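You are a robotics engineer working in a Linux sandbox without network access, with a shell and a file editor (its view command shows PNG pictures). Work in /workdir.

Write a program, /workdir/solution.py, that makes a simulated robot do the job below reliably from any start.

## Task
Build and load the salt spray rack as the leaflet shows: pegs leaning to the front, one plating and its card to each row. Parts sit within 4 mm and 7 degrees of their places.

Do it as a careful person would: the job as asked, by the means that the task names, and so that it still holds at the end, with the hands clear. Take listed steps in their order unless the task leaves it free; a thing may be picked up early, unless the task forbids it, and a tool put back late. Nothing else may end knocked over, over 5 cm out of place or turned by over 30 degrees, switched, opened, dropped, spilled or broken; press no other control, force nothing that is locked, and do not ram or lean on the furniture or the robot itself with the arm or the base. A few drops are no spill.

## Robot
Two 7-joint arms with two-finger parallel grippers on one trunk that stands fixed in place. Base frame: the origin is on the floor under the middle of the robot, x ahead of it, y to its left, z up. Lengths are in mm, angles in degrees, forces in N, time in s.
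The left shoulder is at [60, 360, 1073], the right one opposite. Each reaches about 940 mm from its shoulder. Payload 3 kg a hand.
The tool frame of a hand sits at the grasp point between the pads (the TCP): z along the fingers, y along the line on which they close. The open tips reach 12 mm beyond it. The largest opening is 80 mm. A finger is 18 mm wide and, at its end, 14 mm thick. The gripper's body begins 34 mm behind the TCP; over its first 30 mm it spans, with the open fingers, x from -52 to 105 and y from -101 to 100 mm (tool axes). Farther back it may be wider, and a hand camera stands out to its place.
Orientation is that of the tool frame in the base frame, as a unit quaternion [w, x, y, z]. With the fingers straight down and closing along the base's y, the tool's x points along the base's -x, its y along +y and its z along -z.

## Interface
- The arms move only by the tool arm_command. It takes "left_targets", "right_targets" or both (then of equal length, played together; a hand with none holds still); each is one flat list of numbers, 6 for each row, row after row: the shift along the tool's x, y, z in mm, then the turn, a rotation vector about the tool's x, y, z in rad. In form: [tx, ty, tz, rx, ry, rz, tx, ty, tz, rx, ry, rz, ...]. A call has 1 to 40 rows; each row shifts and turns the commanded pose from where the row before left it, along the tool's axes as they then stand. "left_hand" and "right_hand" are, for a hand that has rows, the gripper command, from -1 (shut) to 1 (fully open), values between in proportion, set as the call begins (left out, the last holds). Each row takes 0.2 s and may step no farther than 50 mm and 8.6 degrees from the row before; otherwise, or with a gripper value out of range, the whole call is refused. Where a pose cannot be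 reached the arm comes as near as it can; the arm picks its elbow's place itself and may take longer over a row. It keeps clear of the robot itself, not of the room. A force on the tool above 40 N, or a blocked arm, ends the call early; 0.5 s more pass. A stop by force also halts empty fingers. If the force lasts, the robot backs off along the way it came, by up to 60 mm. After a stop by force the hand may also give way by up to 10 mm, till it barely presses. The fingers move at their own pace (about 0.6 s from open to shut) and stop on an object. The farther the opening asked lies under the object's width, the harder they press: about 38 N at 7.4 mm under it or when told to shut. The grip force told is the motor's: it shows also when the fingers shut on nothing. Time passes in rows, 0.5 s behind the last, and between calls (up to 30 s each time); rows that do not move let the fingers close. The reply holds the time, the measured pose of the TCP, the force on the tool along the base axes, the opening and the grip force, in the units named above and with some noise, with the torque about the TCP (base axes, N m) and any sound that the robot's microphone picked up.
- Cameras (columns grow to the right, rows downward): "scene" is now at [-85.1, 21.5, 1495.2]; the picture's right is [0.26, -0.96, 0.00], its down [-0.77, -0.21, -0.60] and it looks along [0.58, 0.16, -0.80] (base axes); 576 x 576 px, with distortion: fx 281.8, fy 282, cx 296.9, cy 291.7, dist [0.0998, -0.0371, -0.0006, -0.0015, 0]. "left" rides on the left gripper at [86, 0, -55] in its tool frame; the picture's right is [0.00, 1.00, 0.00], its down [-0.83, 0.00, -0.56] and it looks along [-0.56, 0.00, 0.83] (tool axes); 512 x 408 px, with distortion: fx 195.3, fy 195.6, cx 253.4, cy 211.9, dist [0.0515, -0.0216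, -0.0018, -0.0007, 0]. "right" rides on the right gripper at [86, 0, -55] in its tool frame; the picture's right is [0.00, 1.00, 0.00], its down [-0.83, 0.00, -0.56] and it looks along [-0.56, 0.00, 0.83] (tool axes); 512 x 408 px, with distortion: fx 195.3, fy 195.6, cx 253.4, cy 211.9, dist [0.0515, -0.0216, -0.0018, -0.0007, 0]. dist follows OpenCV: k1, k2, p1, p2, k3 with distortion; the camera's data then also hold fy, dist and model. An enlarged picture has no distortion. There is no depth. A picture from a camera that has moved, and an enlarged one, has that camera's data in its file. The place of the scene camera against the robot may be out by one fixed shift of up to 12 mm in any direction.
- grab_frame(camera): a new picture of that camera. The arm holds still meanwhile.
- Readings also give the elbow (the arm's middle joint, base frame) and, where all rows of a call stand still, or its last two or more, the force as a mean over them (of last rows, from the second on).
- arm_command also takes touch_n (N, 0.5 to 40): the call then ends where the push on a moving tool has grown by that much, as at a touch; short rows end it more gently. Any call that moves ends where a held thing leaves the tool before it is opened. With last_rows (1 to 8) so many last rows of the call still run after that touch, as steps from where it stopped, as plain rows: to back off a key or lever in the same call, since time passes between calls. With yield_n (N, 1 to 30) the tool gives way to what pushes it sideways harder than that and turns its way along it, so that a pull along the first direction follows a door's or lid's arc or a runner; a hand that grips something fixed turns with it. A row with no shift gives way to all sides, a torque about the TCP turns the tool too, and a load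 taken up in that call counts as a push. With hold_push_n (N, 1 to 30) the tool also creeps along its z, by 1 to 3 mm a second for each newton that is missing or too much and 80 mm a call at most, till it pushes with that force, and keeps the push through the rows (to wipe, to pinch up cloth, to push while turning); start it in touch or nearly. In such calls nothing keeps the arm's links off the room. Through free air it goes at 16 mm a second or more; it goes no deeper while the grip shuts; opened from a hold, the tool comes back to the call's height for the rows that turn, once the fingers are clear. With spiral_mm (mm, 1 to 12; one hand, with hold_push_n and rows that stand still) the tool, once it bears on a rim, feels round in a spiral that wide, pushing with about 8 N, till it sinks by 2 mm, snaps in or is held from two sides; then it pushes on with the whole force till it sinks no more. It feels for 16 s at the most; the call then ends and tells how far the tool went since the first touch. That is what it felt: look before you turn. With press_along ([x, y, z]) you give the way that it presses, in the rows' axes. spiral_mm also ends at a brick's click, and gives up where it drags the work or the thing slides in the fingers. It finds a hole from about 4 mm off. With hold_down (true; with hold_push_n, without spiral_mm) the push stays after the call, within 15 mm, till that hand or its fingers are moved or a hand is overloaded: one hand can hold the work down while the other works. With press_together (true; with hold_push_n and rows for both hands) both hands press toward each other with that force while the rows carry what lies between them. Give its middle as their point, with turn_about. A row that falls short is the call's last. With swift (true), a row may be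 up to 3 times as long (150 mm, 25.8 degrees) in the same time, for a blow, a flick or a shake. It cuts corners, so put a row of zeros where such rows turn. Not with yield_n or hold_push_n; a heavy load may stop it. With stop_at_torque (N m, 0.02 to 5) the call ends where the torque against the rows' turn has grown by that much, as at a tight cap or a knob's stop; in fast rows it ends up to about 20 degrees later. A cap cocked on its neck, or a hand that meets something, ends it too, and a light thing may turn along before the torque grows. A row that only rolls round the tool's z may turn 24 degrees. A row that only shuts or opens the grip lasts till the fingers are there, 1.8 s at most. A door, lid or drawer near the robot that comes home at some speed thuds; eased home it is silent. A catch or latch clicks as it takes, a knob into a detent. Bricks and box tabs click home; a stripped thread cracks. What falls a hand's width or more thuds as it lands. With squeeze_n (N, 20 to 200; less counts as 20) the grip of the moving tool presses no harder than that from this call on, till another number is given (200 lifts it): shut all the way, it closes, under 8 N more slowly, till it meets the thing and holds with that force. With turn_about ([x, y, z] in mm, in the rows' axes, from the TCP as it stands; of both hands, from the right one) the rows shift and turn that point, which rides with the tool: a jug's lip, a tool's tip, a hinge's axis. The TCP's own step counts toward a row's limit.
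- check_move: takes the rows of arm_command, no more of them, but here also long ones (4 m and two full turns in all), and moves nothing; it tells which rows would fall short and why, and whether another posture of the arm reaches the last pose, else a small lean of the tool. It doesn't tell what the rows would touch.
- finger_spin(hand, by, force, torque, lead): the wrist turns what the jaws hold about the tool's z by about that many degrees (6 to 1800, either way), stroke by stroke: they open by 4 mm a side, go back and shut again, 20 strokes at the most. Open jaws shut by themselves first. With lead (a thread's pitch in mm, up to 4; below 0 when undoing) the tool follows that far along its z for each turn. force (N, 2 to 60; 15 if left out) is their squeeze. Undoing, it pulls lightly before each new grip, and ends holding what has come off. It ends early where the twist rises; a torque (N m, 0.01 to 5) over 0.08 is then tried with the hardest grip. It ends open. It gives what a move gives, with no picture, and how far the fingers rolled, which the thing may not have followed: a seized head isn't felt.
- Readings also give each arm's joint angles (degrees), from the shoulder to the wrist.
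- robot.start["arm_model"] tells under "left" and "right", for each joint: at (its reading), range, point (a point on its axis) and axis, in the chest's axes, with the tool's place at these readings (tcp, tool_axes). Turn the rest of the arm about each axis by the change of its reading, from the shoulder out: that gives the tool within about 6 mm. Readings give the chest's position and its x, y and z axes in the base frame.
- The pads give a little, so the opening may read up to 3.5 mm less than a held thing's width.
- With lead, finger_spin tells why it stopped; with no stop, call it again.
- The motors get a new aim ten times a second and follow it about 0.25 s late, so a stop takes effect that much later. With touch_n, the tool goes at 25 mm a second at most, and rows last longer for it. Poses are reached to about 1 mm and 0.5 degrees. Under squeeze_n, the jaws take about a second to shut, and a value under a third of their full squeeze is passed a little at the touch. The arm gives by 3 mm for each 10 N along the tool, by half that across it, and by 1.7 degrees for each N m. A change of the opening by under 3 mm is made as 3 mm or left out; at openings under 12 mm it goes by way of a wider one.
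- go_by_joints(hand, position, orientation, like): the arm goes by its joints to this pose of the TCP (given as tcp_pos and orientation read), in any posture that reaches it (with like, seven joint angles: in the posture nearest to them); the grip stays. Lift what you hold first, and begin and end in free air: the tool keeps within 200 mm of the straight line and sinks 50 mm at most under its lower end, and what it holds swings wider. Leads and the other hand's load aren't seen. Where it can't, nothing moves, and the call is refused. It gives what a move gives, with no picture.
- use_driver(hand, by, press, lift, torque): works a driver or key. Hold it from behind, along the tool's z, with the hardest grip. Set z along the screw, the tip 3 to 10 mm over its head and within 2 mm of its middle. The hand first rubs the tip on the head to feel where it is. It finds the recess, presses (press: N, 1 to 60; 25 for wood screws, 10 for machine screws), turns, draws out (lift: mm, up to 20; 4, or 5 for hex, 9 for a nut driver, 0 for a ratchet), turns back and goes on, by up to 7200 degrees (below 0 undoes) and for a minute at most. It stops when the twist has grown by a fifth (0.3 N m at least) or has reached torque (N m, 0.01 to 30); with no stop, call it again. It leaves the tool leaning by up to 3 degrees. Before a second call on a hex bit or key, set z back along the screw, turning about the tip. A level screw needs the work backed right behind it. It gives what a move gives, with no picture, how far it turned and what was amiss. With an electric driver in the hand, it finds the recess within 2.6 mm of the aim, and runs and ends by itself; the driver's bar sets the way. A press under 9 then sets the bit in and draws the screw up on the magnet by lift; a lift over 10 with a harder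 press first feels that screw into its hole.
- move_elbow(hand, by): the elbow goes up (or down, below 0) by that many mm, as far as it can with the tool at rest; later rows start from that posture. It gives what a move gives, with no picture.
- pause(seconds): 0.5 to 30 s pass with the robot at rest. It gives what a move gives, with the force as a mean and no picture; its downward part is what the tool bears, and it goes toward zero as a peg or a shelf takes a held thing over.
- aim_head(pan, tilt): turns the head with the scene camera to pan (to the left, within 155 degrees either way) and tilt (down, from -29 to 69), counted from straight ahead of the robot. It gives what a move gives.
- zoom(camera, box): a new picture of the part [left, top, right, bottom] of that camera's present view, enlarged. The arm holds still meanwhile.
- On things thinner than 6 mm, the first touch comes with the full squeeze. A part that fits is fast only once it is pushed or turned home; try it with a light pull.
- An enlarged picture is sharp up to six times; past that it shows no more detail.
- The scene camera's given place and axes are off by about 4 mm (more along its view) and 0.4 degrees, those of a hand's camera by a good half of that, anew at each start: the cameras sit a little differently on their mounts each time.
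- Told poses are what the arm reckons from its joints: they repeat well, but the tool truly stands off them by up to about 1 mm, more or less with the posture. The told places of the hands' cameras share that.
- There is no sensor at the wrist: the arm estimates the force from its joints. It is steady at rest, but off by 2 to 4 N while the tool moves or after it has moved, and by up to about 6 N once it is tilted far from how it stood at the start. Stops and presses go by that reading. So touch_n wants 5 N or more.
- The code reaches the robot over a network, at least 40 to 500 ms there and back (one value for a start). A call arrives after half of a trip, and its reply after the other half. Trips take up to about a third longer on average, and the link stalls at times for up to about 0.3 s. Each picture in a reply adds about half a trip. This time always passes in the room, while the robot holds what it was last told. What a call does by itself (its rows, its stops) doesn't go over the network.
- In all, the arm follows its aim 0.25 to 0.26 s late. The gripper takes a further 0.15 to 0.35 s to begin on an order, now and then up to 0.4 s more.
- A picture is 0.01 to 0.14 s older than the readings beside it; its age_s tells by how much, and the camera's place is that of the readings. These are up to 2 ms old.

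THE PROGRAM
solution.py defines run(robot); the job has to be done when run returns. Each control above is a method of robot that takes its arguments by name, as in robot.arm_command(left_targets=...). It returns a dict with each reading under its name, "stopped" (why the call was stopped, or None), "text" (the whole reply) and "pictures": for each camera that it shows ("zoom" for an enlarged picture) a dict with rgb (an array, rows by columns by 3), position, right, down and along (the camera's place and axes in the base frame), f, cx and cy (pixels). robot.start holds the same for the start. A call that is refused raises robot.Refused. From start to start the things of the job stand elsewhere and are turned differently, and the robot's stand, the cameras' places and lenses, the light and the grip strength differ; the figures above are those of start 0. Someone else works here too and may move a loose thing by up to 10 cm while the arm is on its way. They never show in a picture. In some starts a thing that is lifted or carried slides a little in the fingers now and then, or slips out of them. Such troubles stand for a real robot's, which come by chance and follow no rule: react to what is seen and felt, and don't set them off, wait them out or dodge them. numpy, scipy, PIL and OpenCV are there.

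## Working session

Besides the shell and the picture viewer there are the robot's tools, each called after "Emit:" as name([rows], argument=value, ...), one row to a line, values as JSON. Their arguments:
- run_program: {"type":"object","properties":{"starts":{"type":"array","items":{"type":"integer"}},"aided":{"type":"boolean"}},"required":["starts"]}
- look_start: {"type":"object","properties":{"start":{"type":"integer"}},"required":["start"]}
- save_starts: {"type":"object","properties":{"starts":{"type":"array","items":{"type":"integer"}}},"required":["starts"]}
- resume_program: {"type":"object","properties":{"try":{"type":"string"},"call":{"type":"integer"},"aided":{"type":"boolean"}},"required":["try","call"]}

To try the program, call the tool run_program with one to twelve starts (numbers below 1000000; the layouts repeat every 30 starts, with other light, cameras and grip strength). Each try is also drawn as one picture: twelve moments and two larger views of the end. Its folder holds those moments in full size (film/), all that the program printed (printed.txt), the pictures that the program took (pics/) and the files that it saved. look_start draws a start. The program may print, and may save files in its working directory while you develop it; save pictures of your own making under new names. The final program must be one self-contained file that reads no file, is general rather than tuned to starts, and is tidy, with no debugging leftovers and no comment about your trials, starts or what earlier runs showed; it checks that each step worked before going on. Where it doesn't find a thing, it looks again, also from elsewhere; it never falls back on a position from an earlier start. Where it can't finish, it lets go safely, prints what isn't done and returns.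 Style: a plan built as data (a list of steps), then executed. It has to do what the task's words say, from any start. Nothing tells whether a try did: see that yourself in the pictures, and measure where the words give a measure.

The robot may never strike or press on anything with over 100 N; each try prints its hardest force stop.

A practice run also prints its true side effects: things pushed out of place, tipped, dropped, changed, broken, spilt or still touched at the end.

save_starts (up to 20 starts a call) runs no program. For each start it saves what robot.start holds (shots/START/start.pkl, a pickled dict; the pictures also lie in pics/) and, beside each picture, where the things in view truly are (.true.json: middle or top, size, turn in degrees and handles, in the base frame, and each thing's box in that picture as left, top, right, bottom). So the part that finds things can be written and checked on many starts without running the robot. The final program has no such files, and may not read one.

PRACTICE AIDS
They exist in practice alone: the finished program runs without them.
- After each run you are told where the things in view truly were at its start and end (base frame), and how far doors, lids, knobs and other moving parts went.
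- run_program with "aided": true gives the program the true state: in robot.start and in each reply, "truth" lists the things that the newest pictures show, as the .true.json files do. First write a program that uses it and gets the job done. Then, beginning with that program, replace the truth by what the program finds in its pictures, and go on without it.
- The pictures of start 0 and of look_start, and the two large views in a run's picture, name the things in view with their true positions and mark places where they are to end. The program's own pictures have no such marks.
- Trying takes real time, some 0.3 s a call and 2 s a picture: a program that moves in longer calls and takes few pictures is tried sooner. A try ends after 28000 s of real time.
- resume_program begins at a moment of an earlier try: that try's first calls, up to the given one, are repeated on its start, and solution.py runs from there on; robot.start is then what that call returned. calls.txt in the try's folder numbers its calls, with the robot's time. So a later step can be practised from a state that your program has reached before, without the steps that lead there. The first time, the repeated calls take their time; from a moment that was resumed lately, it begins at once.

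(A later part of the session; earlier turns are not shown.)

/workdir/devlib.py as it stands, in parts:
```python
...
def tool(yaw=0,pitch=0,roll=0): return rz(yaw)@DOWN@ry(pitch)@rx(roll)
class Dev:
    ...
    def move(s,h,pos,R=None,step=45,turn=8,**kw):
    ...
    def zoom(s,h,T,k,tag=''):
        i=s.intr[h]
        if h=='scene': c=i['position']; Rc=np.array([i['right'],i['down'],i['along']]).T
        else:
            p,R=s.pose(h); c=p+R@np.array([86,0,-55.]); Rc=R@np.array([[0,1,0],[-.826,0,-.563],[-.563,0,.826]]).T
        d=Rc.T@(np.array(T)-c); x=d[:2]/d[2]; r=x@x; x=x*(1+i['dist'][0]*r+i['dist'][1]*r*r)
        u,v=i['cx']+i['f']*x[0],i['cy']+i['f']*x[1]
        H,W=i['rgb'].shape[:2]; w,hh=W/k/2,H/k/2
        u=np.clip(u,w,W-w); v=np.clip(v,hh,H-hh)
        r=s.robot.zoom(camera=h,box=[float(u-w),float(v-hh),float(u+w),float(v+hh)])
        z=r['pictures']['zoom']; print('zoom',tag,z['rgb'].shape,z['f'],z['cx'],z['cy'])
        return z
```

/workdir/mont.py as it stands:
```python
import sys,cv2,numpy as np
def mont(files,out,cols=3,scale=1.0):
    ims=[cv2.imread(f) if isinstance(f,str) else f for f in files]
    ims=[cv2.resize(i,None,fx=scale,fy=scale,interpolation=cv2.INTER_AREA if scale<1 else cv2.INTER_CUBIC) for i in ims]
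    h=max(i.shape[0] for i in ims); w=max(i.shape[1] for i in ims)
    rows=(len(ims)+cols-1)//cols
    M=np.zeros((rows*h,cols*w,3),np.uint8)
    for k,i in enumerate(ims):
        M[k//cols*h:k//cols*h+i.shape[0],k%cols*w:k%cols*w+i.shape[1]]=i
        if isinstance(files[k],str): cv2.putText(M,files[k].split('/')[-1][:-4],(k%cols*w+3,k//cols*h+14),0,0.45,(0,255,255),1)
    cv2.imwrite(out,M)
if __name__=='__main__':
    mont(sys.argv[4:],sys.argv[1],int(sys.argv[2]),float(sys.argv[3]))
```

```bash
cd /workdir; cat > src/10_geometry.py <<'E'
"""Builds and loads the salt spray rack: two ends, three peg bars, twelve test nuts, three lot cards."""
import itertools
from dataclasses import dataclass, field

import cv2
import numpy as np
from scipy import ndimage
from scipy.spatial import ConvexHull
from scipy.spatial.transform import Rotation


# ---------------------------------------------------------------- poses (4 x 4, mm and degrees)

def pose(x=0.0, y=0.0, z=0.0, yaw=0.0, pitch=0.0, roll=0.0):
    T = np.eye(4)
    T[:3, :3] = Rotation.from_euler("ZYX", [yaw, pitch, roll], degrees=True).as_matrix()
    T[:3, 3] = x, y, z
    return T


def twist(v):
    """The pose for a shift in mm and a rotation vector in rad."""
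    T = np.eye(4)
    T[:3, :3] = Rotation.from_rotvec(v[3:]).as_matrix()
    T[:3, 3] = v[:3]
    return T


def untwist(T):
    return np.r_[T[:3, 3], Rotation.from_matrix(T[:3, :3]).as_rotvec()]


def inv(T):
    return np.linalg.inv(T)


def apply(T, points):
    return np.asarray(points, float) @ T[:3, :3].T + T[:3, 3]


def shifted(T, by):
    """T moved along the base frame's axes."""
    return pose(*by) @ T


def heading(T):
    return np.degrees(np.arctan2(T[1, 0], T[0, 0]))


def angle_between(a, b):
    return np.degrees(np.arctan2(np.linalg.norm(np.cross(a, b)), np.dot(a, b)))


def gap(A, B):
    """Distance and angle between two poses."""
    v = untwist(inv(A) @ B)
    return np.linalg.norm(v[:3]), np.degrees(np.linalg.norm(v[3:]))


def unit(v):
    return v / np.maximum(np.linalg.norm(v, axis=-1, keepdims=True), 1e-12)


# ---------------------------------------------------------------- solids

def box(x, y, z):
    return np.array(list(itertools.product(x, y, z)), float)


def ring(radius, z, sides=20):
    a = np.arange(sides) * 2 * np.pi / sides
    return np.c_[radius * np.cos(a), radius * np.sin(a), np.full(sides, z)]


def pocket(x, y, length, width, floor, top, lead):
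    """A rectangular recess with a chamfered mouth, as two cuts."""
    def section(grow, z):
        return box((x - length / 2 - grow, x + length / 2 + grow), (y - width / 2 - grow, y + width / 2 + grow), z)
    return [section(0, (floor, top)), np.r_[section(0, (top - lead,)), section(lead, (top + 0.01,))]]


class Solid:
    """Convex pieces joined together, less convex cuts; holds sample points along all their edges."""

    def __init__(self, pieces, cuts=(), step=3.0):
        self.corners = np.vstack(pieces)
        self.low, self.high = self.corners.min(0), self.corners.max(0)
        self.centre = (self.low + self.high) / 2
        self.is_cut = np.array([False] * len(pieces) + [True] * len(cuts))
        self.planes, samples = [], []
        for corners in [*pieces, *cuts]:
            hull = ConvexHull(corners)
            self.planes.append(np.unique(hull.equations.round(6), axis=0))
            for i, neighbours in enumerate(hull.neighbors):
                for k, j in enumerate(neighbours):
                    if i < j and hull.equations[i, :3] @ hull.equations[j, :3] < 0.9999:
                        a, b = corners[np.delete(hull.simplices[i], k)]
                        length = np.linalg.norm(b - a)
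                        count = max(1, round(length / step))
                        share = min(1.0, length / count / step)
                        samples += [np.r_[a + (b - a) * (n + 0.5) / count, (b - a) / length, share] for n in range(count)]
        samples = np.array(samples)
        self.points, self.tangents, self.shares = samples[:, :3], samples[:, 3:6], samples[:, 6]

    def cast(self, origin, rays):
        """Distance (inf for a miss) and surface normal where rays from one point first meet the solid."""
        rows = np.arange(len(rays))
        enter, leave, normals = [], [], []
        for planes, cut in zip(self.planes, self.is_cut):
            slope = rays @ planes[:, :3].T
            slope[np.abs(slope) < 1e-9] = 1e-9
            t = -(planes[:, :3] @ origin + planes[:, 3]) / slope
            near, far = np.where(slope < 0, t, -np.inf), np.where(slope > 0, t, np.inf)
            enter.append(near.max(1))
            leave.append(far.min(1))
            normals.append(-planes[far.argmin(1), :3] if cut else planes[near.argmax(1), :3])
        enter, leave = np.array(enter), np.array(leave)
        hits = np.where((enter < leave) & (leave > 0), np.where(self.is_cut[:, None], leave, enter), np.inf)
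        within = (hits[:, None] + 0.02 > enter) & (hits[:, None] + 0.02 < leave)
        hits[~within[:, ~self.is_cut].any(1) | within[:, self.is_cut].any(1)] = np.inf
        first = hits.argmin(0)
        return hits[first, rows], np.array(normals)[first, rows]

    def edges_seen_from(self, eye):
        """Indices of the samples on visible edges, and for each +1 or -1 on the outline (the open side), else 0."""
        offset = self.points - eye
        distance = np.linalg.norm(offset, axis=1)
        across = np.cross(unit(offset), self.tangents)
        sides = [self.cast(eye, unit(offset + s * 0.08 * unit(across))) for s in (1, -1)]
        (t1, n1), (t2, n2) = [(np.minimum(t, 1e6), n) for t, n in sides]
        here = np.minimum(np.abs(t1 - distance), np.abs(t2 - distance)) < 1.2
        crease = ((n1 * n2).sum(1) < 0.85) | (np.abs(t1 - t2) > 2.5)
        index = np.flatnonzero(here & crease & (np.linalg.norm(across, axis=1) > 0.15))
        return index, ((t1 > 1e5).astype(int) - (t2 > 1e5))[index]
E
cat > fitgeo.py <<'E'
exec(open('src/10_geometry.py').read())
import json,glob
np.set_printoptions(precision=2,suppress=True,linewidth=160)
G=dict(bL=260,bW=180,bH=22,sx=105,sw=19,sl=151,sd=12,sc=1.5,
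 eT=18,eL=150,e1=40,e2=60,e3=80,nw=15,nd=12,nc=1.5,np=50,
 tL=236,tW=14,tH=12,yL=188,yW=24,yH=16,lean=15,p0=-76,pp=38,pr=4,pl=20,pc=3,pt=2.4,py=0,h0=61,h1=93.5,hW=16,hH=34,cx=77,cl=25,cw=4.8,cc=1.2,cf=18,
 nAF=17,nH=30,nb=4.25,nch=5,nk=0.8, kW=24,kT=4,kH=40)
def base(g): return Solid([box((-g['bL']/2,g['bL']/2),(-g['bW']/2,g['bW']/2),(0,g['bH']))],[c for s in(-1,1) for c in pocket(s*g['sx'],0,g['sw'],g['sl'],g['bH']-g['sd'],g['bH'],g['sc'])],4)
def end(g):
    T=(-g['eT']/2,g['eT']/2); P=[]
    for k,h in enumerate((g['e1'],g['e2'],g['e3'])):
        y=(k-1)*g['np']; lo=y-25 if k else -g['eL']/2; hi=y+25 if k<2 else g['eL']/2
        P.append(box(T,(lo,hi),(0,h-g['nd'])))
        for s,e in((-1,lo),(1,hi)):
            P.append(np.r_[box(T,(e,y+s*g['nw']/2),(0,h-g['nc'])),box(T,(e,y+s*(g['nw']/2+g['nc'])),(h,))])
    return Solid(P,(),2.5)
def bar(g):
    t=np.tan(np.radians(g['lean'])); X=(-g['yL']/2,g['yL']/2); w=g['yW']/2
    P=[box((-g['tL']/2,g['tL']/2),(-g['tW']/2,g['tW']/2),(0,g['tH'])),np.r_[box(X,(-w,),(0,g['yH']-w*t)),box(X,(w,),(0,g['yH']+w*t))],box((g['h0'],g['h1']),(-g['hW']/2,g['hW']/2),(5,g['hH']))]
    for k in range(4):
        P.append(apply(pose(g['p0']+k*g['pp'],g['py'],g['yH'],roll=g['lean']),np.r_[ring(g['pr'],-2),ring(g['pr'],g['pl']-g['pc']),ring(g['pt'],g['pl'])]))
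    return Solid(P,pocket(g['cx'],0,g['cl'],g['cw'],g['cf'],g['hH'],g['cc']),2.5)
def nut(g):
    R=g['nAF']/2/np.cos(np.pi/6);H=g['nH']
    return Solid([np.r_[ring(R,g['nk'],6),ring(R,H-g['nk'],6),ring(g['nAF']/2-.05,H,24),ring(g['nAF']/2-.05,0,24)]],[np.r_[ring(g['nb'],-1),ring(g['nb'],H+1)],np.r_[ring(g['nb'],H-g['nch']+g['nb']),ring(g['nch'],H+.01)]],1.5)
def card(g): return Solid([box((-g['kW']/2,g['kW']/2),(-g['kT']/2,g['kT']/2),(0,g['kH']))],(),1.5)
class V:
    def __init__(s,f):
        j=json.load(open(f+'.json')); s.name=f
        R=np.array([j['right'],j['down'],j['along']]).T; s.T=np.eye(4); s.T[:3,:3]=Rotation.from_matrix(R).as_matrix(); s.T[:3,3]=j['position']
        s.f=j['f']; s.c=np.array([j['cx'],j['cy']]); s.im=cv2.imread(f+'.png'); s.g=cv2.GaussianBlur(s.im.astype(np.float32),(0,0),0.8)
    def proj(s,Pc): return s.c+s.f*Pc[:,:2]/Pc[:,2:]
def match(v,M,C,rng):
    """C: object in camera frame; returns sample idx, plane normals, weights"""
    idx,side=M.edges_seen_from(inv(C)[:3,3])
    P=apply(C,M.points[idx]); t=M.tangents[idx]@C[:3,:3].T
    u=v.proj(P); tt=unit(v.proj(P+t*0.1)-u); n=np.c_[-tt[:,1],tt[:,0]]
    H,W=v.g.shape[:2]; ok=(u[:,0]>4)&(u[:,0]<W-4)&(u[:,1]>4)&(u[:,1]<H-4)&(P[:,2]>10)
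    idx,P,u,tt,n=idx[ok],P[ok],u[ok],tt[ok],n[ok]
    if len(idx)==0: return idx,np.zeros((0,3)),np.zeros(0),u,u
    r=max(2.0,rng*v.f/np.median(P[:,2])); s=np.arange(-int(r)-2,int(r)+3)
    prof=0
    for a in(-2,-1,0,1,2):
        q=(u[:,None]+s[None,:,None]*n[:,None]+a*tt[:,None]).astype(np.float32)
        prof=prof+cv2.remap(v.g,q[...,0],q[...,1],cv2.INTER_LINEAR,borderMode=cv2.BORDER_REPLICATE)/5
    g=np.linalg.norm(prof[:,2:]-prof[:,:-2],axis=2)/2; s=s[1:-1]
    pk=(g[:,1:-1]>=g[:,2:])&(g[:,1:-1]>g[:,:-2])&(g[:,1:-1]>2.5)
    sc=pk*np.sqrt(np.minimum(g[:,1:-1],30))*np.exp(-(s[1:-1]/r)**2*1.5); k=sc.argmax(1)+1; rr=np.arange(len(k))
    a,b,c=g[rr,k-1],g[rr,k],g[rr,k+1]; d=s[k]+0.5*(a-c)/np.minimum(a-2*b+c,-1e-6)
    good=sc.max(1)>0; q=u+d[:,None]*n
    ray=np.c_[(q-v.c)/v.f,np.ones(len(q))]; N=unit(np.cross(ray,np.c_[tt,np.zeros(len(q))]))
    return idx[good],N[good],(np.minimum(b,15)/15*M.shares[idx])[good],u,q[good]
def solve(mk,names,views,T0,mount=np.zeros(6),fitmount=False,rngs=(4,3,2,1.5,1,.7,.5,.4,.4),pv=(0.4,0.1),g=G):
    """object pose, geometry, mount; views in the same group share a small pose error"""
    groups=sorted({tuple(v.T[:3,3].round(0)) for v in views}); gi=[groups.index(tuple(v.T[:3,3].round(0))) for v in views]
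    nG=len(names); x=np.r_[np.zeros(6),mount,np.zeros(6*len(groups))]
    prior=np.r_[1/np.array([50,50,1,.002,.002,1]),(1/np.array([4,4,4,.01,.01,.01]) if fitmount else np.full(6,1e4)),np.tile(1/np.r_[[pv[0]]*3,[np.radians(pv[1])]*3],len(groups)),np.full(nG,1/1.0)]
    x0=np.r_[np.zeros(6),np.zeros(6) if fitmount else mount,np.zeros(6*len(groups))]
    def Cs(x): return [inv(v.T@twist(x[6:12])@twist(x[12+6*k:18+6*k]))@T0@twist(x[:6]) for v,k in zip(views,gi)]
    for rng in rngs:
        M=mk(g); C=Cs(x); ms=[match(v,M,c,rng) for v,c in zip(views,C)]
        def res(C,pts): return np.concatenate([(apply(c,pts[m[0]])*m[1]).sum(1) for c,m in zip(C,ms)])
        r=res(C,M.points); w=np.concatenate([m[2] for m in ms]); J=[]
        for k in range(len(x)):
            e=np.zeros(len(x)); e[k]=1e-4; J.append((res(Cs(x+e),M.points)-r)/1e-4)
        for nm in names:
            if rng>1.6: J.append(0*r); continue
            g2=dict(g); g2[nm]+=1e-3; M2=mk(g2)
            from scipy.spatial import cKDTree
            dd,ii=cKDTree(np.c_[M2.points,np.abs(M2.tangents)]).query(np.c_[M.points,np.abs(M.tangents)]); p2=np.where((dd<0.01)[:,None],M2.points[ii],M.points)
            J.append((res(C,p2)-r)/1e-3)
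        J=np.array(J).T; dx=np.zeros(J.shape[1])
        for it in range(6):
            ww=w/(1+((r+J@dx)/(rng*.3))**2)/0.5**2
            dx=-np.linalg.solve(J.T@(J*ww[:,None])+np.diag(prior**2),J.T@(ww*r)+prior**2*np.r_[x-x0,np.zeros(nG)])
        x+=dx[:len(x)]
        for nm,d in zip(names,dx[len(x):]): g[nm]+=d
    cov=np.sqrt(np.diag(np.linalg.inv(J.T@(J*ww[:,None])+np.diag(prior**2))))
    T=T0@twist(x[:6]); print('pose',T[:3,3],heading(T),'mount',x[6:9],np.degrees(x[9:12]),'sd',cov[6:9],'med',np.median(np.abs(r)))
    for k in range(len(groups)): print('  view',x[12+6*k:15+6*k],np.degrees(x[15+6*k:18+6*k]))
    print({nm:(round(float(g[nm]),2),round(float(c),2)) for nm,c in zip(names,cov[len(x):])})
    ims=[]
    for v,m in zip(views,ms):
        im=cv2.resize(v.im,None,fx=1.2,fy=1.2)
        for p in m[3]: cv2.circle(im,tuple(np.round(((p+.5)*1.2-.5)*16).astype(int)),14,(0,0,255),-1,cv2.LINE_AA,4)
        ims.append(im)
    return x[6:12],ims
if __name__=='__main__':
    from mont import mont
    F=sorted(glob.glob('runs/006_start0/pics/*zoom.json')); Vs=[V(f[:-5]) for f in F]
    m,i1=solve(base,['sx','sw','sl','sd','sc','bH'],Vs[:7],pose(446,163,750,-86),fitmount=True,rngs=(6,5,4,3,2,1.5,1,.7,.5,.4,.4))
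    _,i2=solve(end,['eT','eL','e1','e2','e3','nw','nd','nc','np'],Vs[7:19],pose(306,242,750,5),m)
    _,i3=solve(bar,'tL tW tH yL yW yH lean p0 pp pr pl pc pt py h0 h1 hW hH cx cl cw cc'.split(),Vs[19:31],pose(372,521,750,0),m,rngs=(3,2,1.5,1,1,.7,.7,.5,.4,.4,.3))
    mont([i1[1],i1[5],i1[6],i2[0],i2[1],i2[8],i3[2],i3[4],i3[5],i3[7],i3[8],i3[11]],'pics/m.png',3)
E
python3 fitgeo.py
```

```text
pose [446.11 162.34 750.55] -86.00888682516863 mount [-0.83  1.84  2.25] [0.34 0.02 0.07] sd [0.64 0.46 0.83] med 0.08277399757677983
  view [-0.08 -0.33 -0.19] [0.05 0.   0.  ]
  view [-0.04  0.12  0.05] [0.01 0.01 0.01]
  view [ 0.01 -0.05 -0.06] [ 0.01  0.   -0.01]
  view [-0.04  0.08 -0.02] [-0.02  0.    0.03]
  view [0.01 0.19 0.19] [-0.03  0.   -0.02]
  view [-0.01 -0.02  0.06] [-0.01 -0.01 -0.  ]
  view [ 0.15  0.04 -0.01] [-0.01 -0.02 -0.01]
{'sx': (104.33, 0.03), 'sw': (19.0, 0.04), 'sl': (150.38, 0.12), 'sd': (10.75, 0.08), 'sc': (-0.01, 0.03), 'bH': (20.14, 0.13)}
pose [305.65 242.86 749.19] 5.121522080136375 mount [-0.83  1.84  2.25] [0.34 0.02 0.07] sd [0. 0. 0.] med 0.061714942664032435
  view [ 0.06 -0.18 -0.17] [0.09 0.02 0.02]
  view [-0.26 -0.18 -0.03] [0.01 0.03 0.04]
  view [-0.14 -0.34 -0.02] [-0.06 -0.04  0.03]
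  view [ 0.    0.19 -0.19] [-0.04 -0.   -0.  ]
  view [ 0.06  0.24 -0.11] [-0.05  0.02 -0.02]
{'eT': (17.82, 0.05), 'eL': (149.27, 0.24), 'e1': (39.82, 0.18), 'e2': (59.84, 0.2), 'e3': (79.78, 0.23), 'nw': (14.67, 0.07), 'nd': (11.99, 0.13), 'nc': (1.49, 0.04), 'np': (49.84, 0.08)}
pose [370.7  521.13 749.81] 0.03595324891489618 mount [-0.83  1.84  2.25] [0.34 0.02 0.07] sd [0. 0. 0.] med 0.06920192012461635
  view [-0.17 -0.02  0.12] [ 0.01 -0.03  0.01]
  view [-0.27  0.05 -0.11] [-0.03 -0.04  0.08]
  view [-0.1   0.04 -0.05] [0.   0.02 0.03]
  view [-0.12  0.18  0.05] [-0.05 -0.03 -0.03]
{'tL': (234.21, 0.38), 'tW': (14.2, 0.1), 'tH': (11.45, 0.08), 'yL': (187.39, 0.32), 'yW': (24.16, 0.06), 'yH': (16.05, 0.07), 'lean': (14.92, 0.18), 'p0': (-75.24, 0.16), 'pp': (37.68, 0.06), 'pr': (3.48, 0.04), 'pl': (19.88, 0.12), 'pc': (2.77, 0.31), 'pt': (2.01, 0.08), 'py': (0.03, 0.08), 'h0': (60.59, 0.13), 'h1': (93.4, 0.19), 'hW': (16.06, 0.1), 'hH': (33.08, 0.1), 'cx': (76.7, 0.16), 'cl': (24.4, 0.2), 'cw': (4.51, 0.09), 'cc': (0.02, 0.07)}
```

View /workdir/pics/m.png

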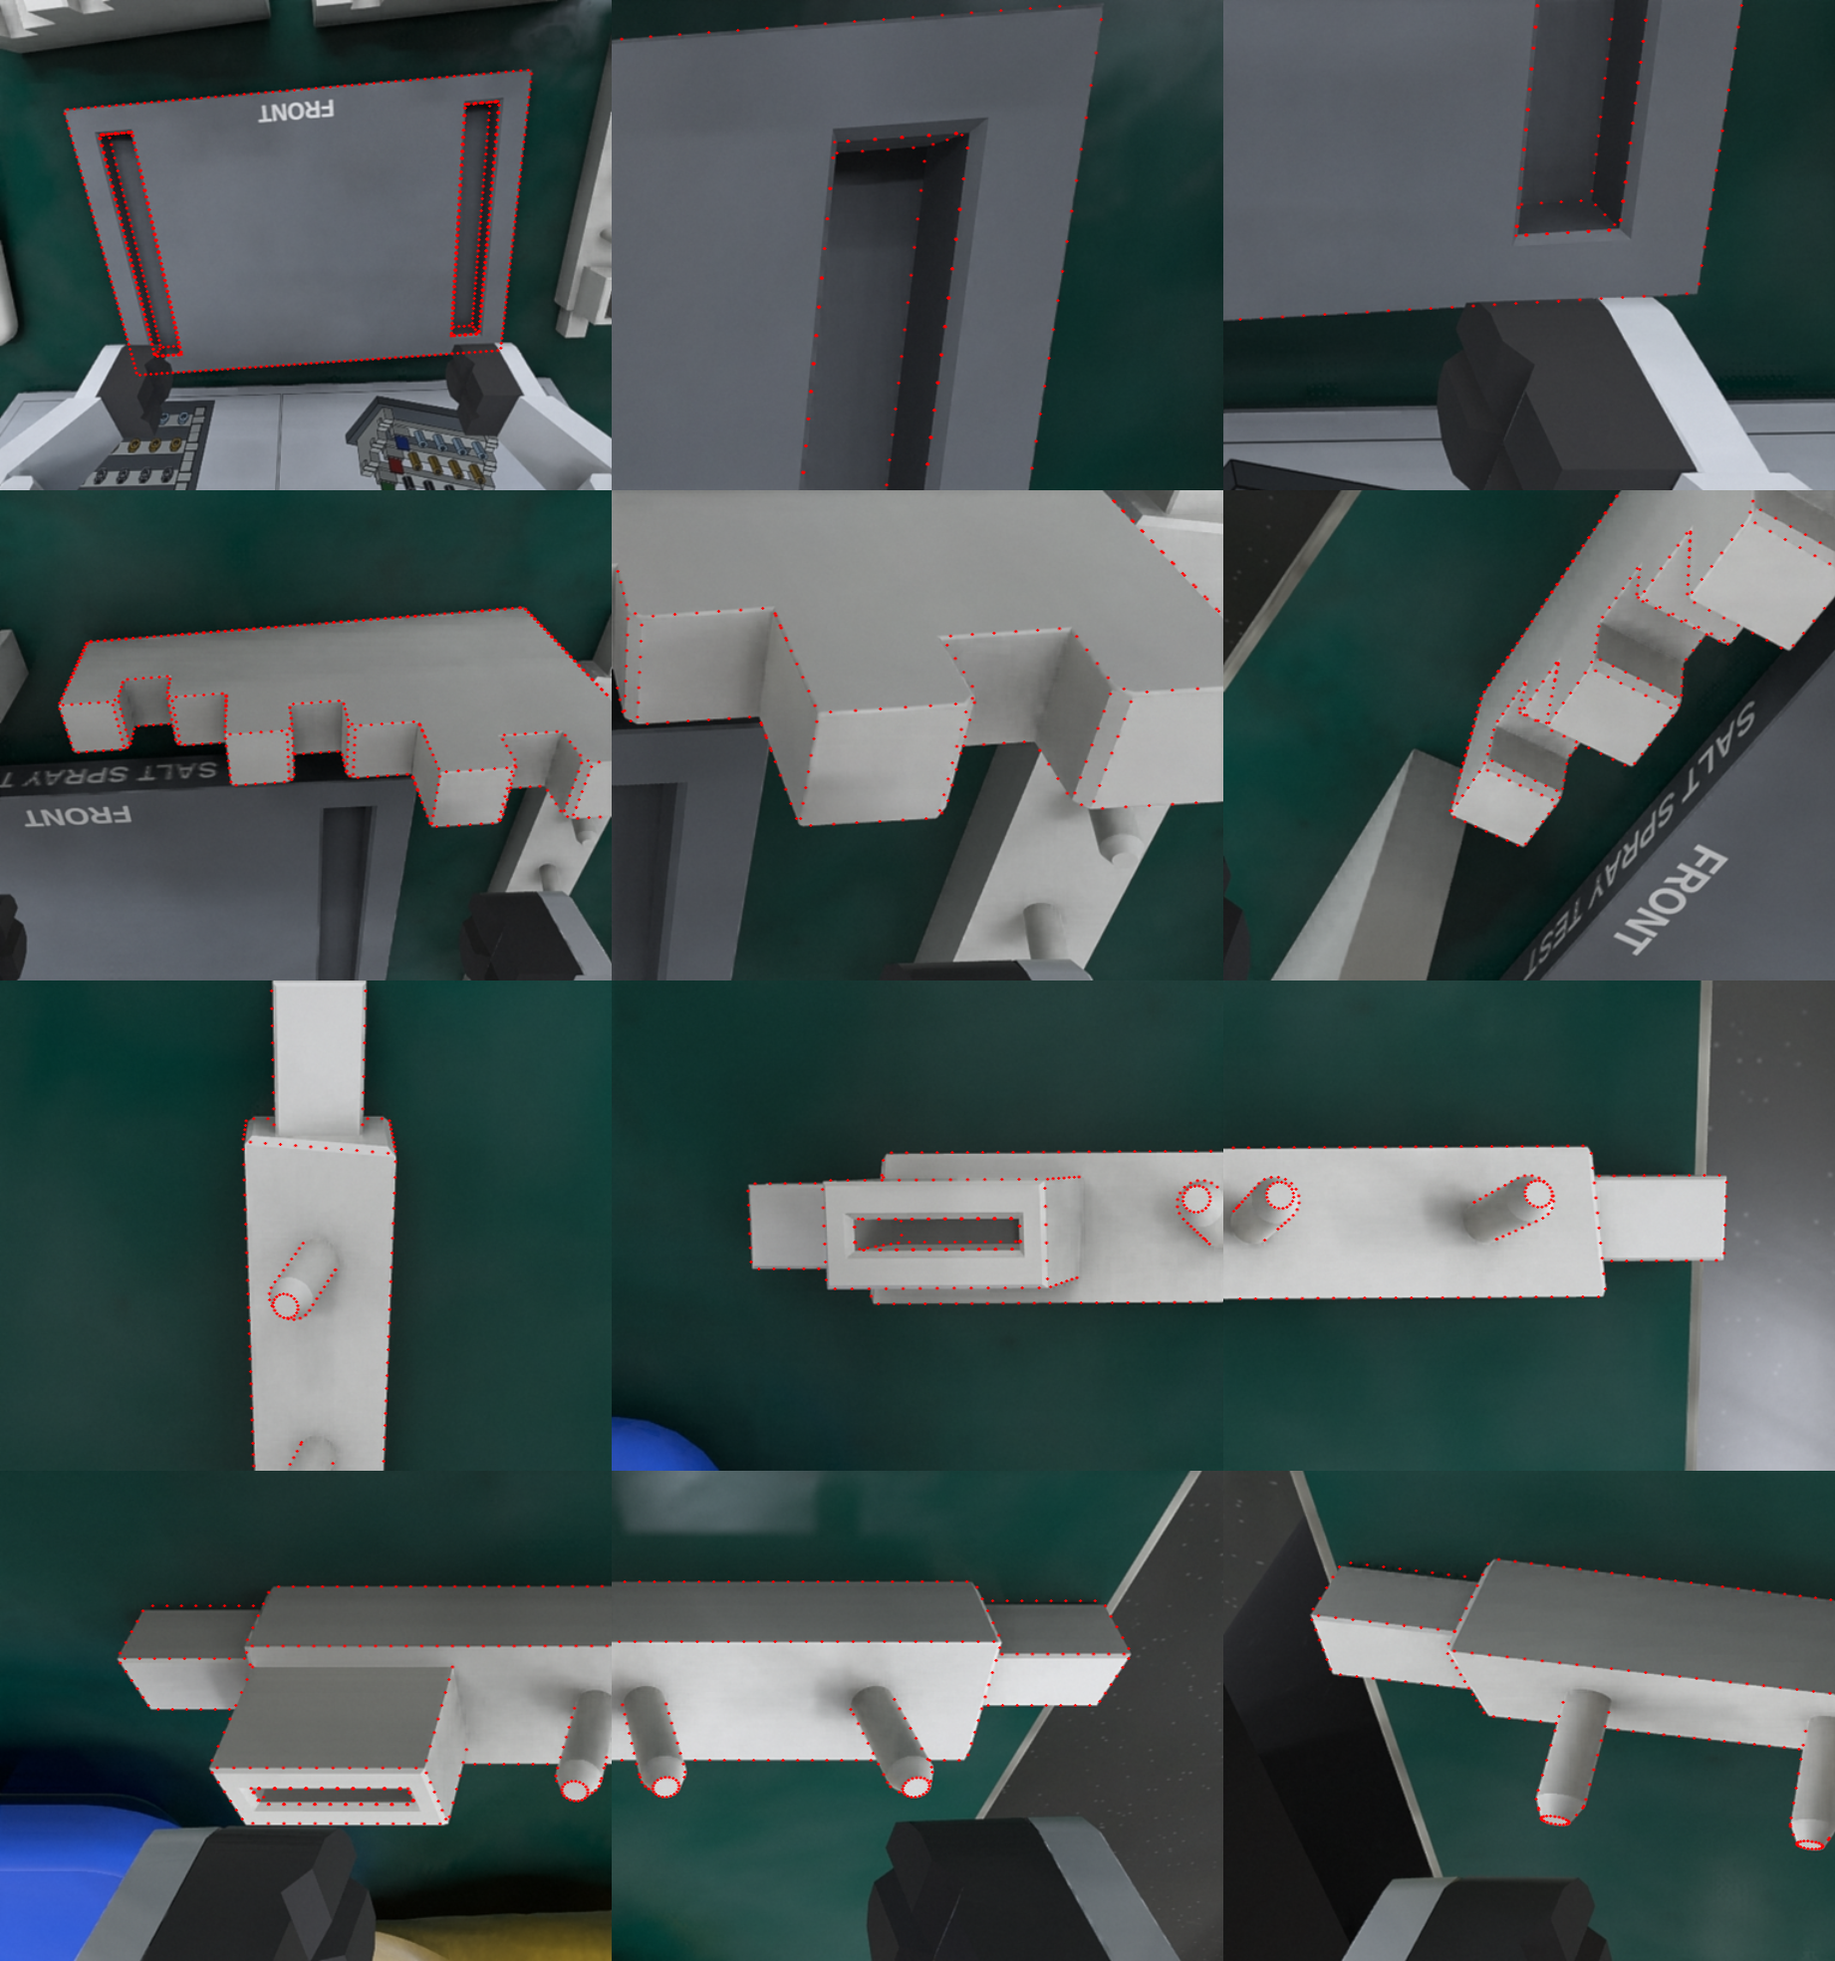

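```bash
cd /workdir; python3 - <<'E'
import re
s=open('fitgeo.py').read()
s=s.replace("(0,g['tH'])),np.r_","(g['t0'],g['tH'])),np.r_").replace("tL=236,","t0=1,tL=236,")
s=s[:s.index("if __name__")]
open('fitgeo.py','w').write(s)
E
cat > fg2.py <<'E'
exec(open('fitgeo.py').read())
from mont import mont
G.update(sw=18.8,sl=150.8,sd=12,nw=14.8,pr=3.5,pt=2,hH=34,cl=24.8,cw=4.8,cc=1.2,yL=189,tH=12)
F=sorted(glob.glob('runs/006_start0/pics/*zoom.json')); Vs=[V(f[:-5]) for f in F]
m,i1=solve(base,[],Vs[:7],pose(446,163,750,-86),fitmount=True,rngs=(6,5,4,3,2,1.5,1,.7))
m,i1=solve(base,['sx','sw','sl','sd','sc'],Vs[:7],pose(446,162.5,750,-86),m,fitmount=True,rngs=(2,1.7,1,.7,.5,.4,.4))
m2,i2=solve(end,['eT','e1','e2','nw','nd','nc','np'],Vs[7:19],pose(306,242,750,5),m,fitmount=True)
m3,i3=solve(bar,'t0 tW tH yL yW yH lean p0 pp pr pl pt py h0 h1 hW hH cx cl cw cc'.split(),Vs[19:31],pose(371,521,750,0),m,fitmount=True,rngs=(3,2,1.7,1.7,.7,.7,.5,.4,.4,.3))
m4,i4=solve(nut,[],Vs[37:43],pose(427,-133,753,-95),fitmount=True,rngs=(4,3,2,1.7,1))
_,i4=solve(nut,'nAF nb nch nk'.split(),Vs[37:43],pose(427,-133,753,-95),m4,fitmount=True,rngs=(2,1.7,1.7,.5,.4,.4,.3))
_,i5=solve(card,'kW kT kH'.split(),Vs[43:49],pose(583.5,-171.5,755,-72),m4,rngs=(3,2,1.7,1.7,.7,.7,.5,.4,.4,.3))
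mont([i1[5],i1[6],i3[4],i3[7],i3[8],i3[11],i4[1],i4[4],i5[1]],'pics/m.png',3)
E
python3 fg2.py
```

```text
pose [445.9  162.23 750.33] -85.96174745425793 mount [-1.13  1.82  0.66] [0.26 0.05 0.03] sd [0.64 0.46 0.82] med 0.1080377803993926
  view [-0.03 -0.2  -0.12] [0.02 0.01 0.02]
  view [0.1  0.13 0.19] [0.02 0.   0.  ]
  view [-0.08 -0.01 -0.09] [0.01 0.   0.  ]
  view [-0.12  0.02 -0.06] [-0.01 -0.01 -0.  ]
  view [0.02 0.1  0.06] [-0.01  0.02 -0.02]
  view [ 0.06 -0.08  0.02] [-0.01 -0.01  0.02]
  view [0.03 0.06 0.01] [-0.01 -0.02 -0.01]
{}
pose [446.12 162.34 750.24] -86.02420191310927 mount [-0.81  2.45  0.85] [0.34 0.02 0.08] sd [0.64 0.46 0.82] med 0.08731414189483644
  view [-0.09 -0.22 -0.12] [0.03 0.   0.  ]
  view [-0.04  0.05 -0.01] [0.01 0.01 0.01]
  view [ 0.   -0.1  -0.08] [ 0.02  0.01 -0.01]
  view [-0.03  0.06 -0.02] [-0.01  0.    0.03]
  view [0.   0.2  0.19] [-0.03  0.   -0.02]
  view [-0.01 -0.01  0.06] [-0.01 -0.01 -0.  ]
  view [ 0.15  0.04 -0.02] [-0.01 -0.01 -0.01]
{'sx': (104.33, 0.03), 'sw': (18.99, 0.04), 'sl': (150.36, 0.12), 'sd': (10.73, 0.08), 'sc': (-0.01, 0.03)}
pose [305.48 242.79 750.1 ] 4.945622469449939 mount [-0.72  1.72  0.25] [ 0.25 -0.05  0.25] sd [0.66 0.49 0.62] med 0.058852643686231
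  view [ 0.02 -0.    0.03] [ 0.05 -0.01  0.  ]
  view [ 0.02 -0.05  0.04] [ 0.01  0.03 -0.  ]
  view [-0.12 -0.05  0.11] [-0.04 -0.04  0.03]
  view [ 0.02  0.03 -0.13] [-0.    0.   -0.01]
  view [ 0.06  0.09 -0.04] [-0.02  0.02 -0.02]
{'eT': (17.92, 0.05), 'e1': (39.91, 0.12), 'e2': (59.96, 0.09), 'nw': (14.76, 0.06), 'nd': (12.06, 0.13), 'nc': (1.49, 0.04), 'np': (50.08, 0.04)}
pose [370.83 521.08 750.18] -0.11785605074763944 mount [-0.92  1.78  0.37] [ 0.26 -0.03  0.21] sd [0.58 0.57 0.61] med 0.06633703543896985
  view [ 0.02 -0.03  0.06] [0.01 0.   0.02]
  view [-0.02  0.03  0.01] [-0.01 -0.01  0.03]
  view [ 0.05 -0.04 -0.03] [ 0.03  0.02 -0.01]
  view [-0.07  0.07 -0.02] [-0.02 -0.01 -0.03]
{'t0': (0.9, 0.11), 'tW': (14.32, 0.1), 'tH': (11.54, 0.08), 'yL': (188.83, 0.21), 'yW': (24.36, 0.05), 'yH': (16.17, 0.06), 'lean': (14.9, 0.18), 'p0': (-75.83, 0.12), 'pp': (37.98, 0.05), 'pr': (3.52, 0.04), 'pl': (20.05, 0.11), 'pt': (2.04, 0.08), 'py': (0.03, 0.08), 'h0': (61.05, 0.12), 'h1': (94.11, 0.16), 'hW': (16.23, 0.1), 'hH': (33.36, 0.09), 'cx': (77.29, 0.16), 'cl': (24.57, 0.22), 'cw': (4.59, 0.1), 'cc': (0.06, 0.07)}
pose [ 428.19 -133.82  753.11] -94.99042920033217 mount [ 1.08 -0.78  1.69] [0.21 0.03 0.03] sd [1.01 0.94 1.07] med 0.1281572576982093
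  view [-0.03  0.02 -0.  ] [ 0.01 -0.02 -0.  ]
  view [ 0.04 -0.04  0.09] [0.01 0.03 0.  ]
  view [ 0.01  0.01 -0.07] [-0.01 -0.01  0.  ]
{}
pose [ 428.25 -134.12  753.16] -94.93525562143925 mount [ 0.7  -1.53  2.35] [0.02 0.04 0.02] sd [1.1  1.17 2.56] med 0.10583823882338761
  view [-0.06  0.01 -0.01] [-0.   -0.01  0.  ]
  view [ 0.07 -0.02  0.04] [-0.    0.02 -0.  ]
  view [-0.   -0.01 -0.01] [ 0. -0. -0.]
{'nAF': (16.9, 0.25), 'nb': (4.63, 0.11), 'nch': (5.22, 0.12), 'nk': (0.99, 0.23)}
pose [ 584.27 -172.3   754.83] -72.2780740858278 mount [ 1.08 -0.78  1.69] [0.21 0.03 0.03] sd [0. 0. 0.] med 0.07119065819305259
  view [-0.02  0.06 -0.01] [-0.01 -0.01 -0.  ]
  view [ 0.05 -0.    0.01] [0.   0.01 0.  ]
  view [-0.02 -0.01 -0.  ] [ 0. -0.  0.]
{'kW': (24.01, 0.14), 'kT': (4.05, 0.11), 'kH': (39.76, 0.7)}
```

View /workdir/pics/m.png

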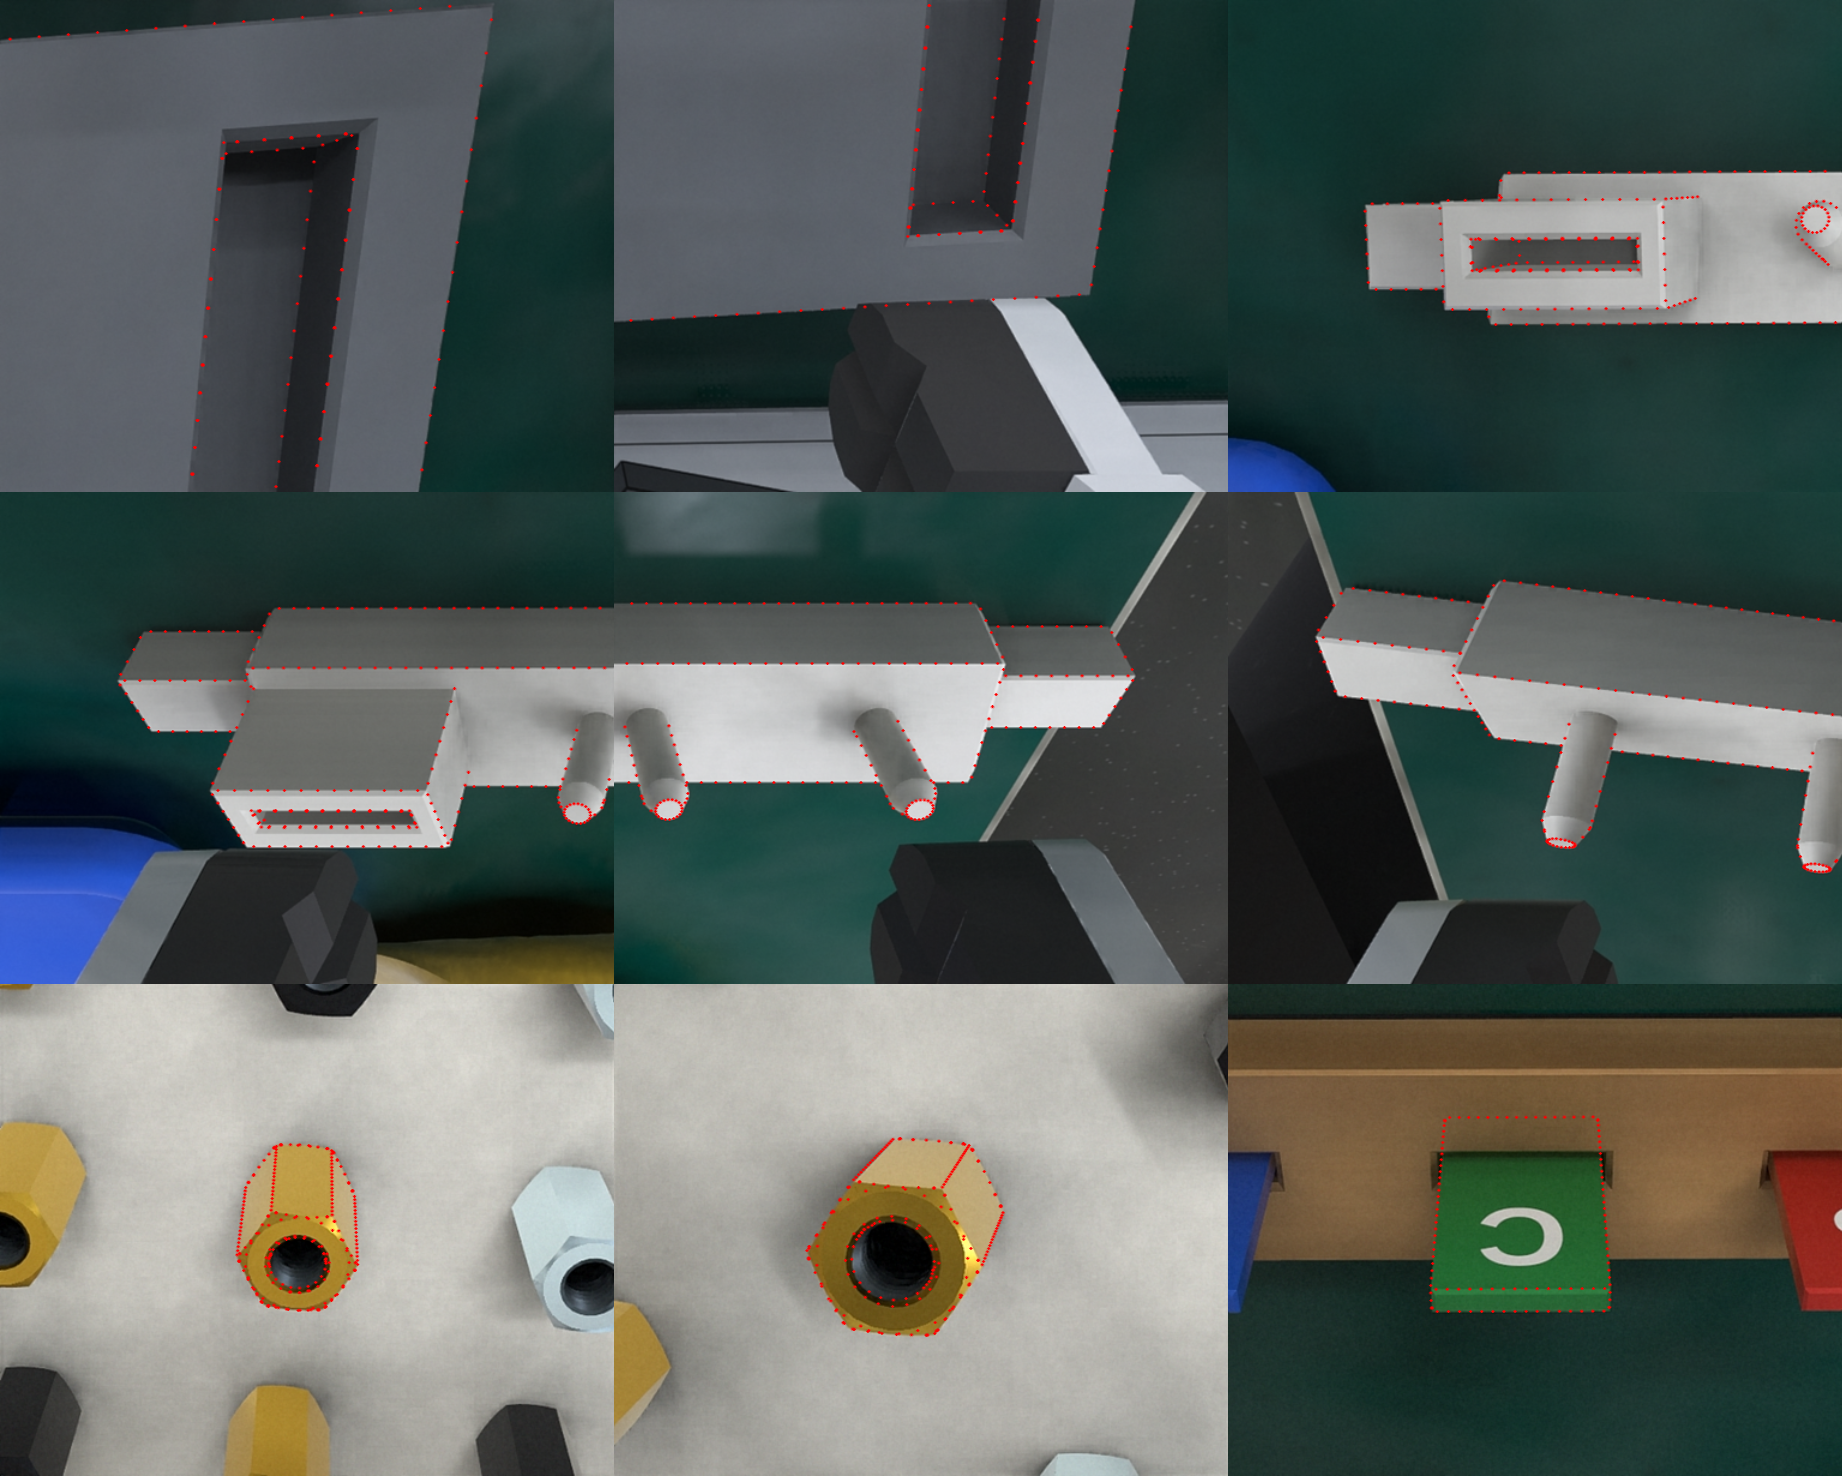

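```bash
cd /workdir; cat > fg3.py <<'E'
exec(open('fitgeo.py').read())
from mont import mont
F=sorted(glob.glob('runs/006_start0/pics/*zoom.json')); Vs=[V(f[:-5]) for f in F]
m=np.r_[-.85,1.78,.4,np.radians([.26,0,.2])]
def bp(v,T,u,w,z):
    C=inv(T)@v.T@twist(m); d=C[:3,:3]@np.r_[((np.array([u,w])+.5)/1.2-.5-v.c)/v.f,1]; return C[:3,3]+d*(z-C[2,3])/d[2]
T=pose(445.9,162.3,750.2,-86.0)
for u,w,z in[(491,5,22),(222,129,22),(377,118,22),(225,143,20),(358,134,20)]: print(bp(Vs[5],T,u,w,z))
for u,w,z in[(1091,294,22),(906,245,22),(1023,238,22),(910,236,20),(1012,229,20)]: print(bp(Vs[6],T,u-614,w,z))
T=pose(370.85,521.08,750.18,-.1)
for u,w,z in[(1442,204,34),(1660,203,34),(1664,310,34),(1462,234,34),(1641,234,34),(1642,276,34),(1470,239,32.8),(1637,239,32.8),(1636,270,32.8)]: print(bp(Vs[23],T,u-1228,w,z))
G.update(sx=104.5,sw=18.8,sl=150.8,sd=12,sc=2)
_,i1=solve(base,[],Vs[:7],pose(446,162.3,750,-86),m,rngs=(2,1,.7,.5,.4))
mont([Vs[5].im[:200,200:400],Vs[6].im[100:300,200:400],Vs[23].im[150:280,100:400]],'pics/m2.png',3,2.5)
mont([i1[1],i1[5],i1[6]],'pics/m.png',3)
E
python3 fg3.py
```

```text
[-129.88  -89.46   22.  ]
[-94.65 -76.74  22.  ]
[-116.29  -76.64   22.  ]
[-96.23 -75.2   20.  ]
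[-115.07  -75.06   20.  ]
[-130.38   90.33   22.  ]
[-94.8   77.24  22.  ]
[-116.26   77.24   22.  ]
[-96.35  76.66  20.  ]
[-115.19   76.47   20.  ]
[92.92 -7.72 34.  ]
[60.82 -7.68 34.  ]
[60.69  8.17 34.  ]
[90.15 -3.28 34.  ]
[63.76 -3.13 34.  ]
[63.8   3.09 34.  ]
[89.6  -2.47 32.8 ]
[64.8  -2.33 32.8 ]
[65.09  2.29 32.8 ]
pose [445.86 162.24 751.07] -86.14409792588502 mount [-0.85  1.78  0.4 ] [ 0.26 -0.    0.2 ] sd [0. 0. 0.] med 0.2559910403308834
  view [ 0.01 -0.08  0.13] [-0.02 -0.01  0.  ]
  view [ 0.1  -0.01  0.36] [-0.03  0.01 -0.01]
  view [ 0.05 -0.02 -0.1 ] [0.02 0.02 0.01]
  view [-0.09  0.12 -0.03] [-0.03 -0.01  0.02]
  view [ 0.06  0.07 -0.01] [-0.02 -0.03 -0.05]
  view [-0.12 -0.01 -0.07] [-0.   -0.    0.06]
  view [-0.    0.14 -0.01] [ 0.02 -0.03 -0.05]
{}
```

View /workdir/pics/m.png

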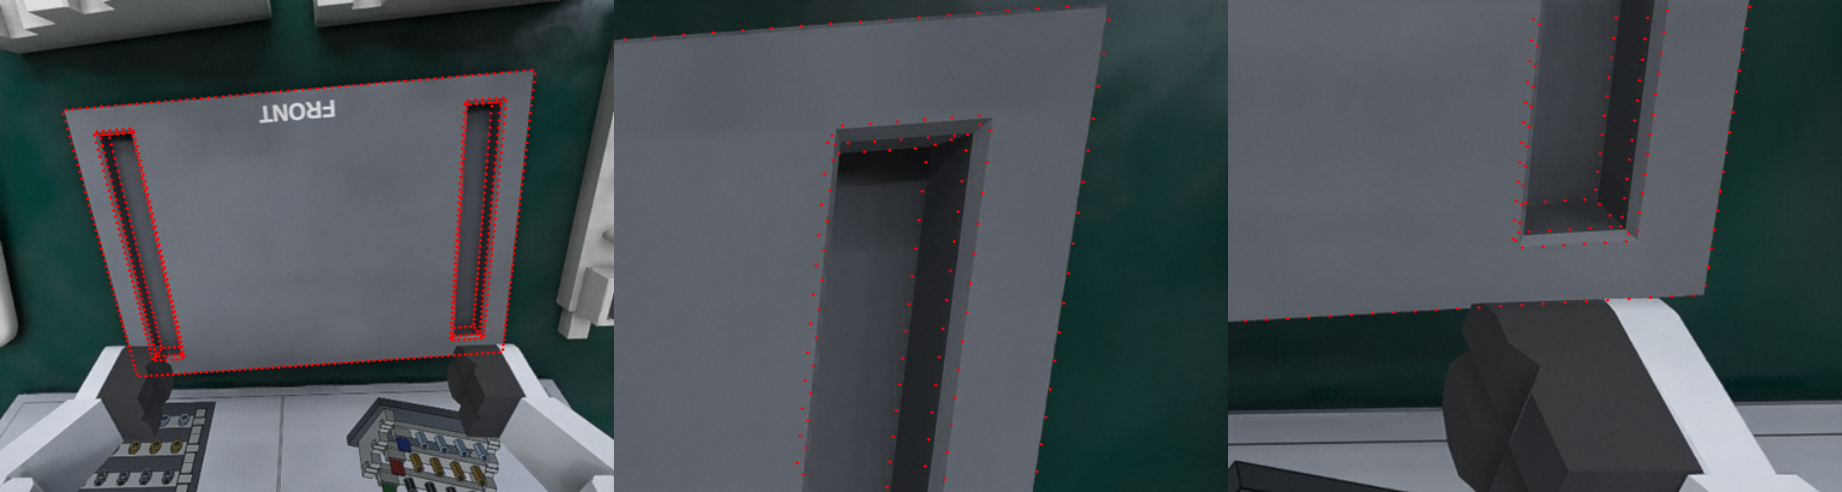

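```bash
cd /workdir; cat > body.py <<'E'
def run(robot):
    D=Dev(robot)
    s=robot.start
    D.move('left',[330,700,1130],tool(40,0))
    D.move('right',[350,-520,1130],tool(0,0))
    B=[t for t in s['truth'] if 'base' in t['name']][0]['centre']; B=np.array(B)
    D.zoom('scene',[520,180,800],1.7)
    D.zoom('scene',B+[-30,0,0],4)
    D.zoom('scene',B+[0,300,0],4)
    D.zoom('scene',B+[40,-290,0],4)
    D.zoom('scene',B+[170,0,130],4)
    r=robot.check_move(left_targets=[0,-100,300,0,0,0, 0,0,0,0,0,1.5, 0,0,0,0,0,1.5,-900,0,0,0,0,0])
    print({k:v for k,v in r.items() if k!='truth'})
E
cat devlib.py body.py > solution.py
```

```text
(no output)
```

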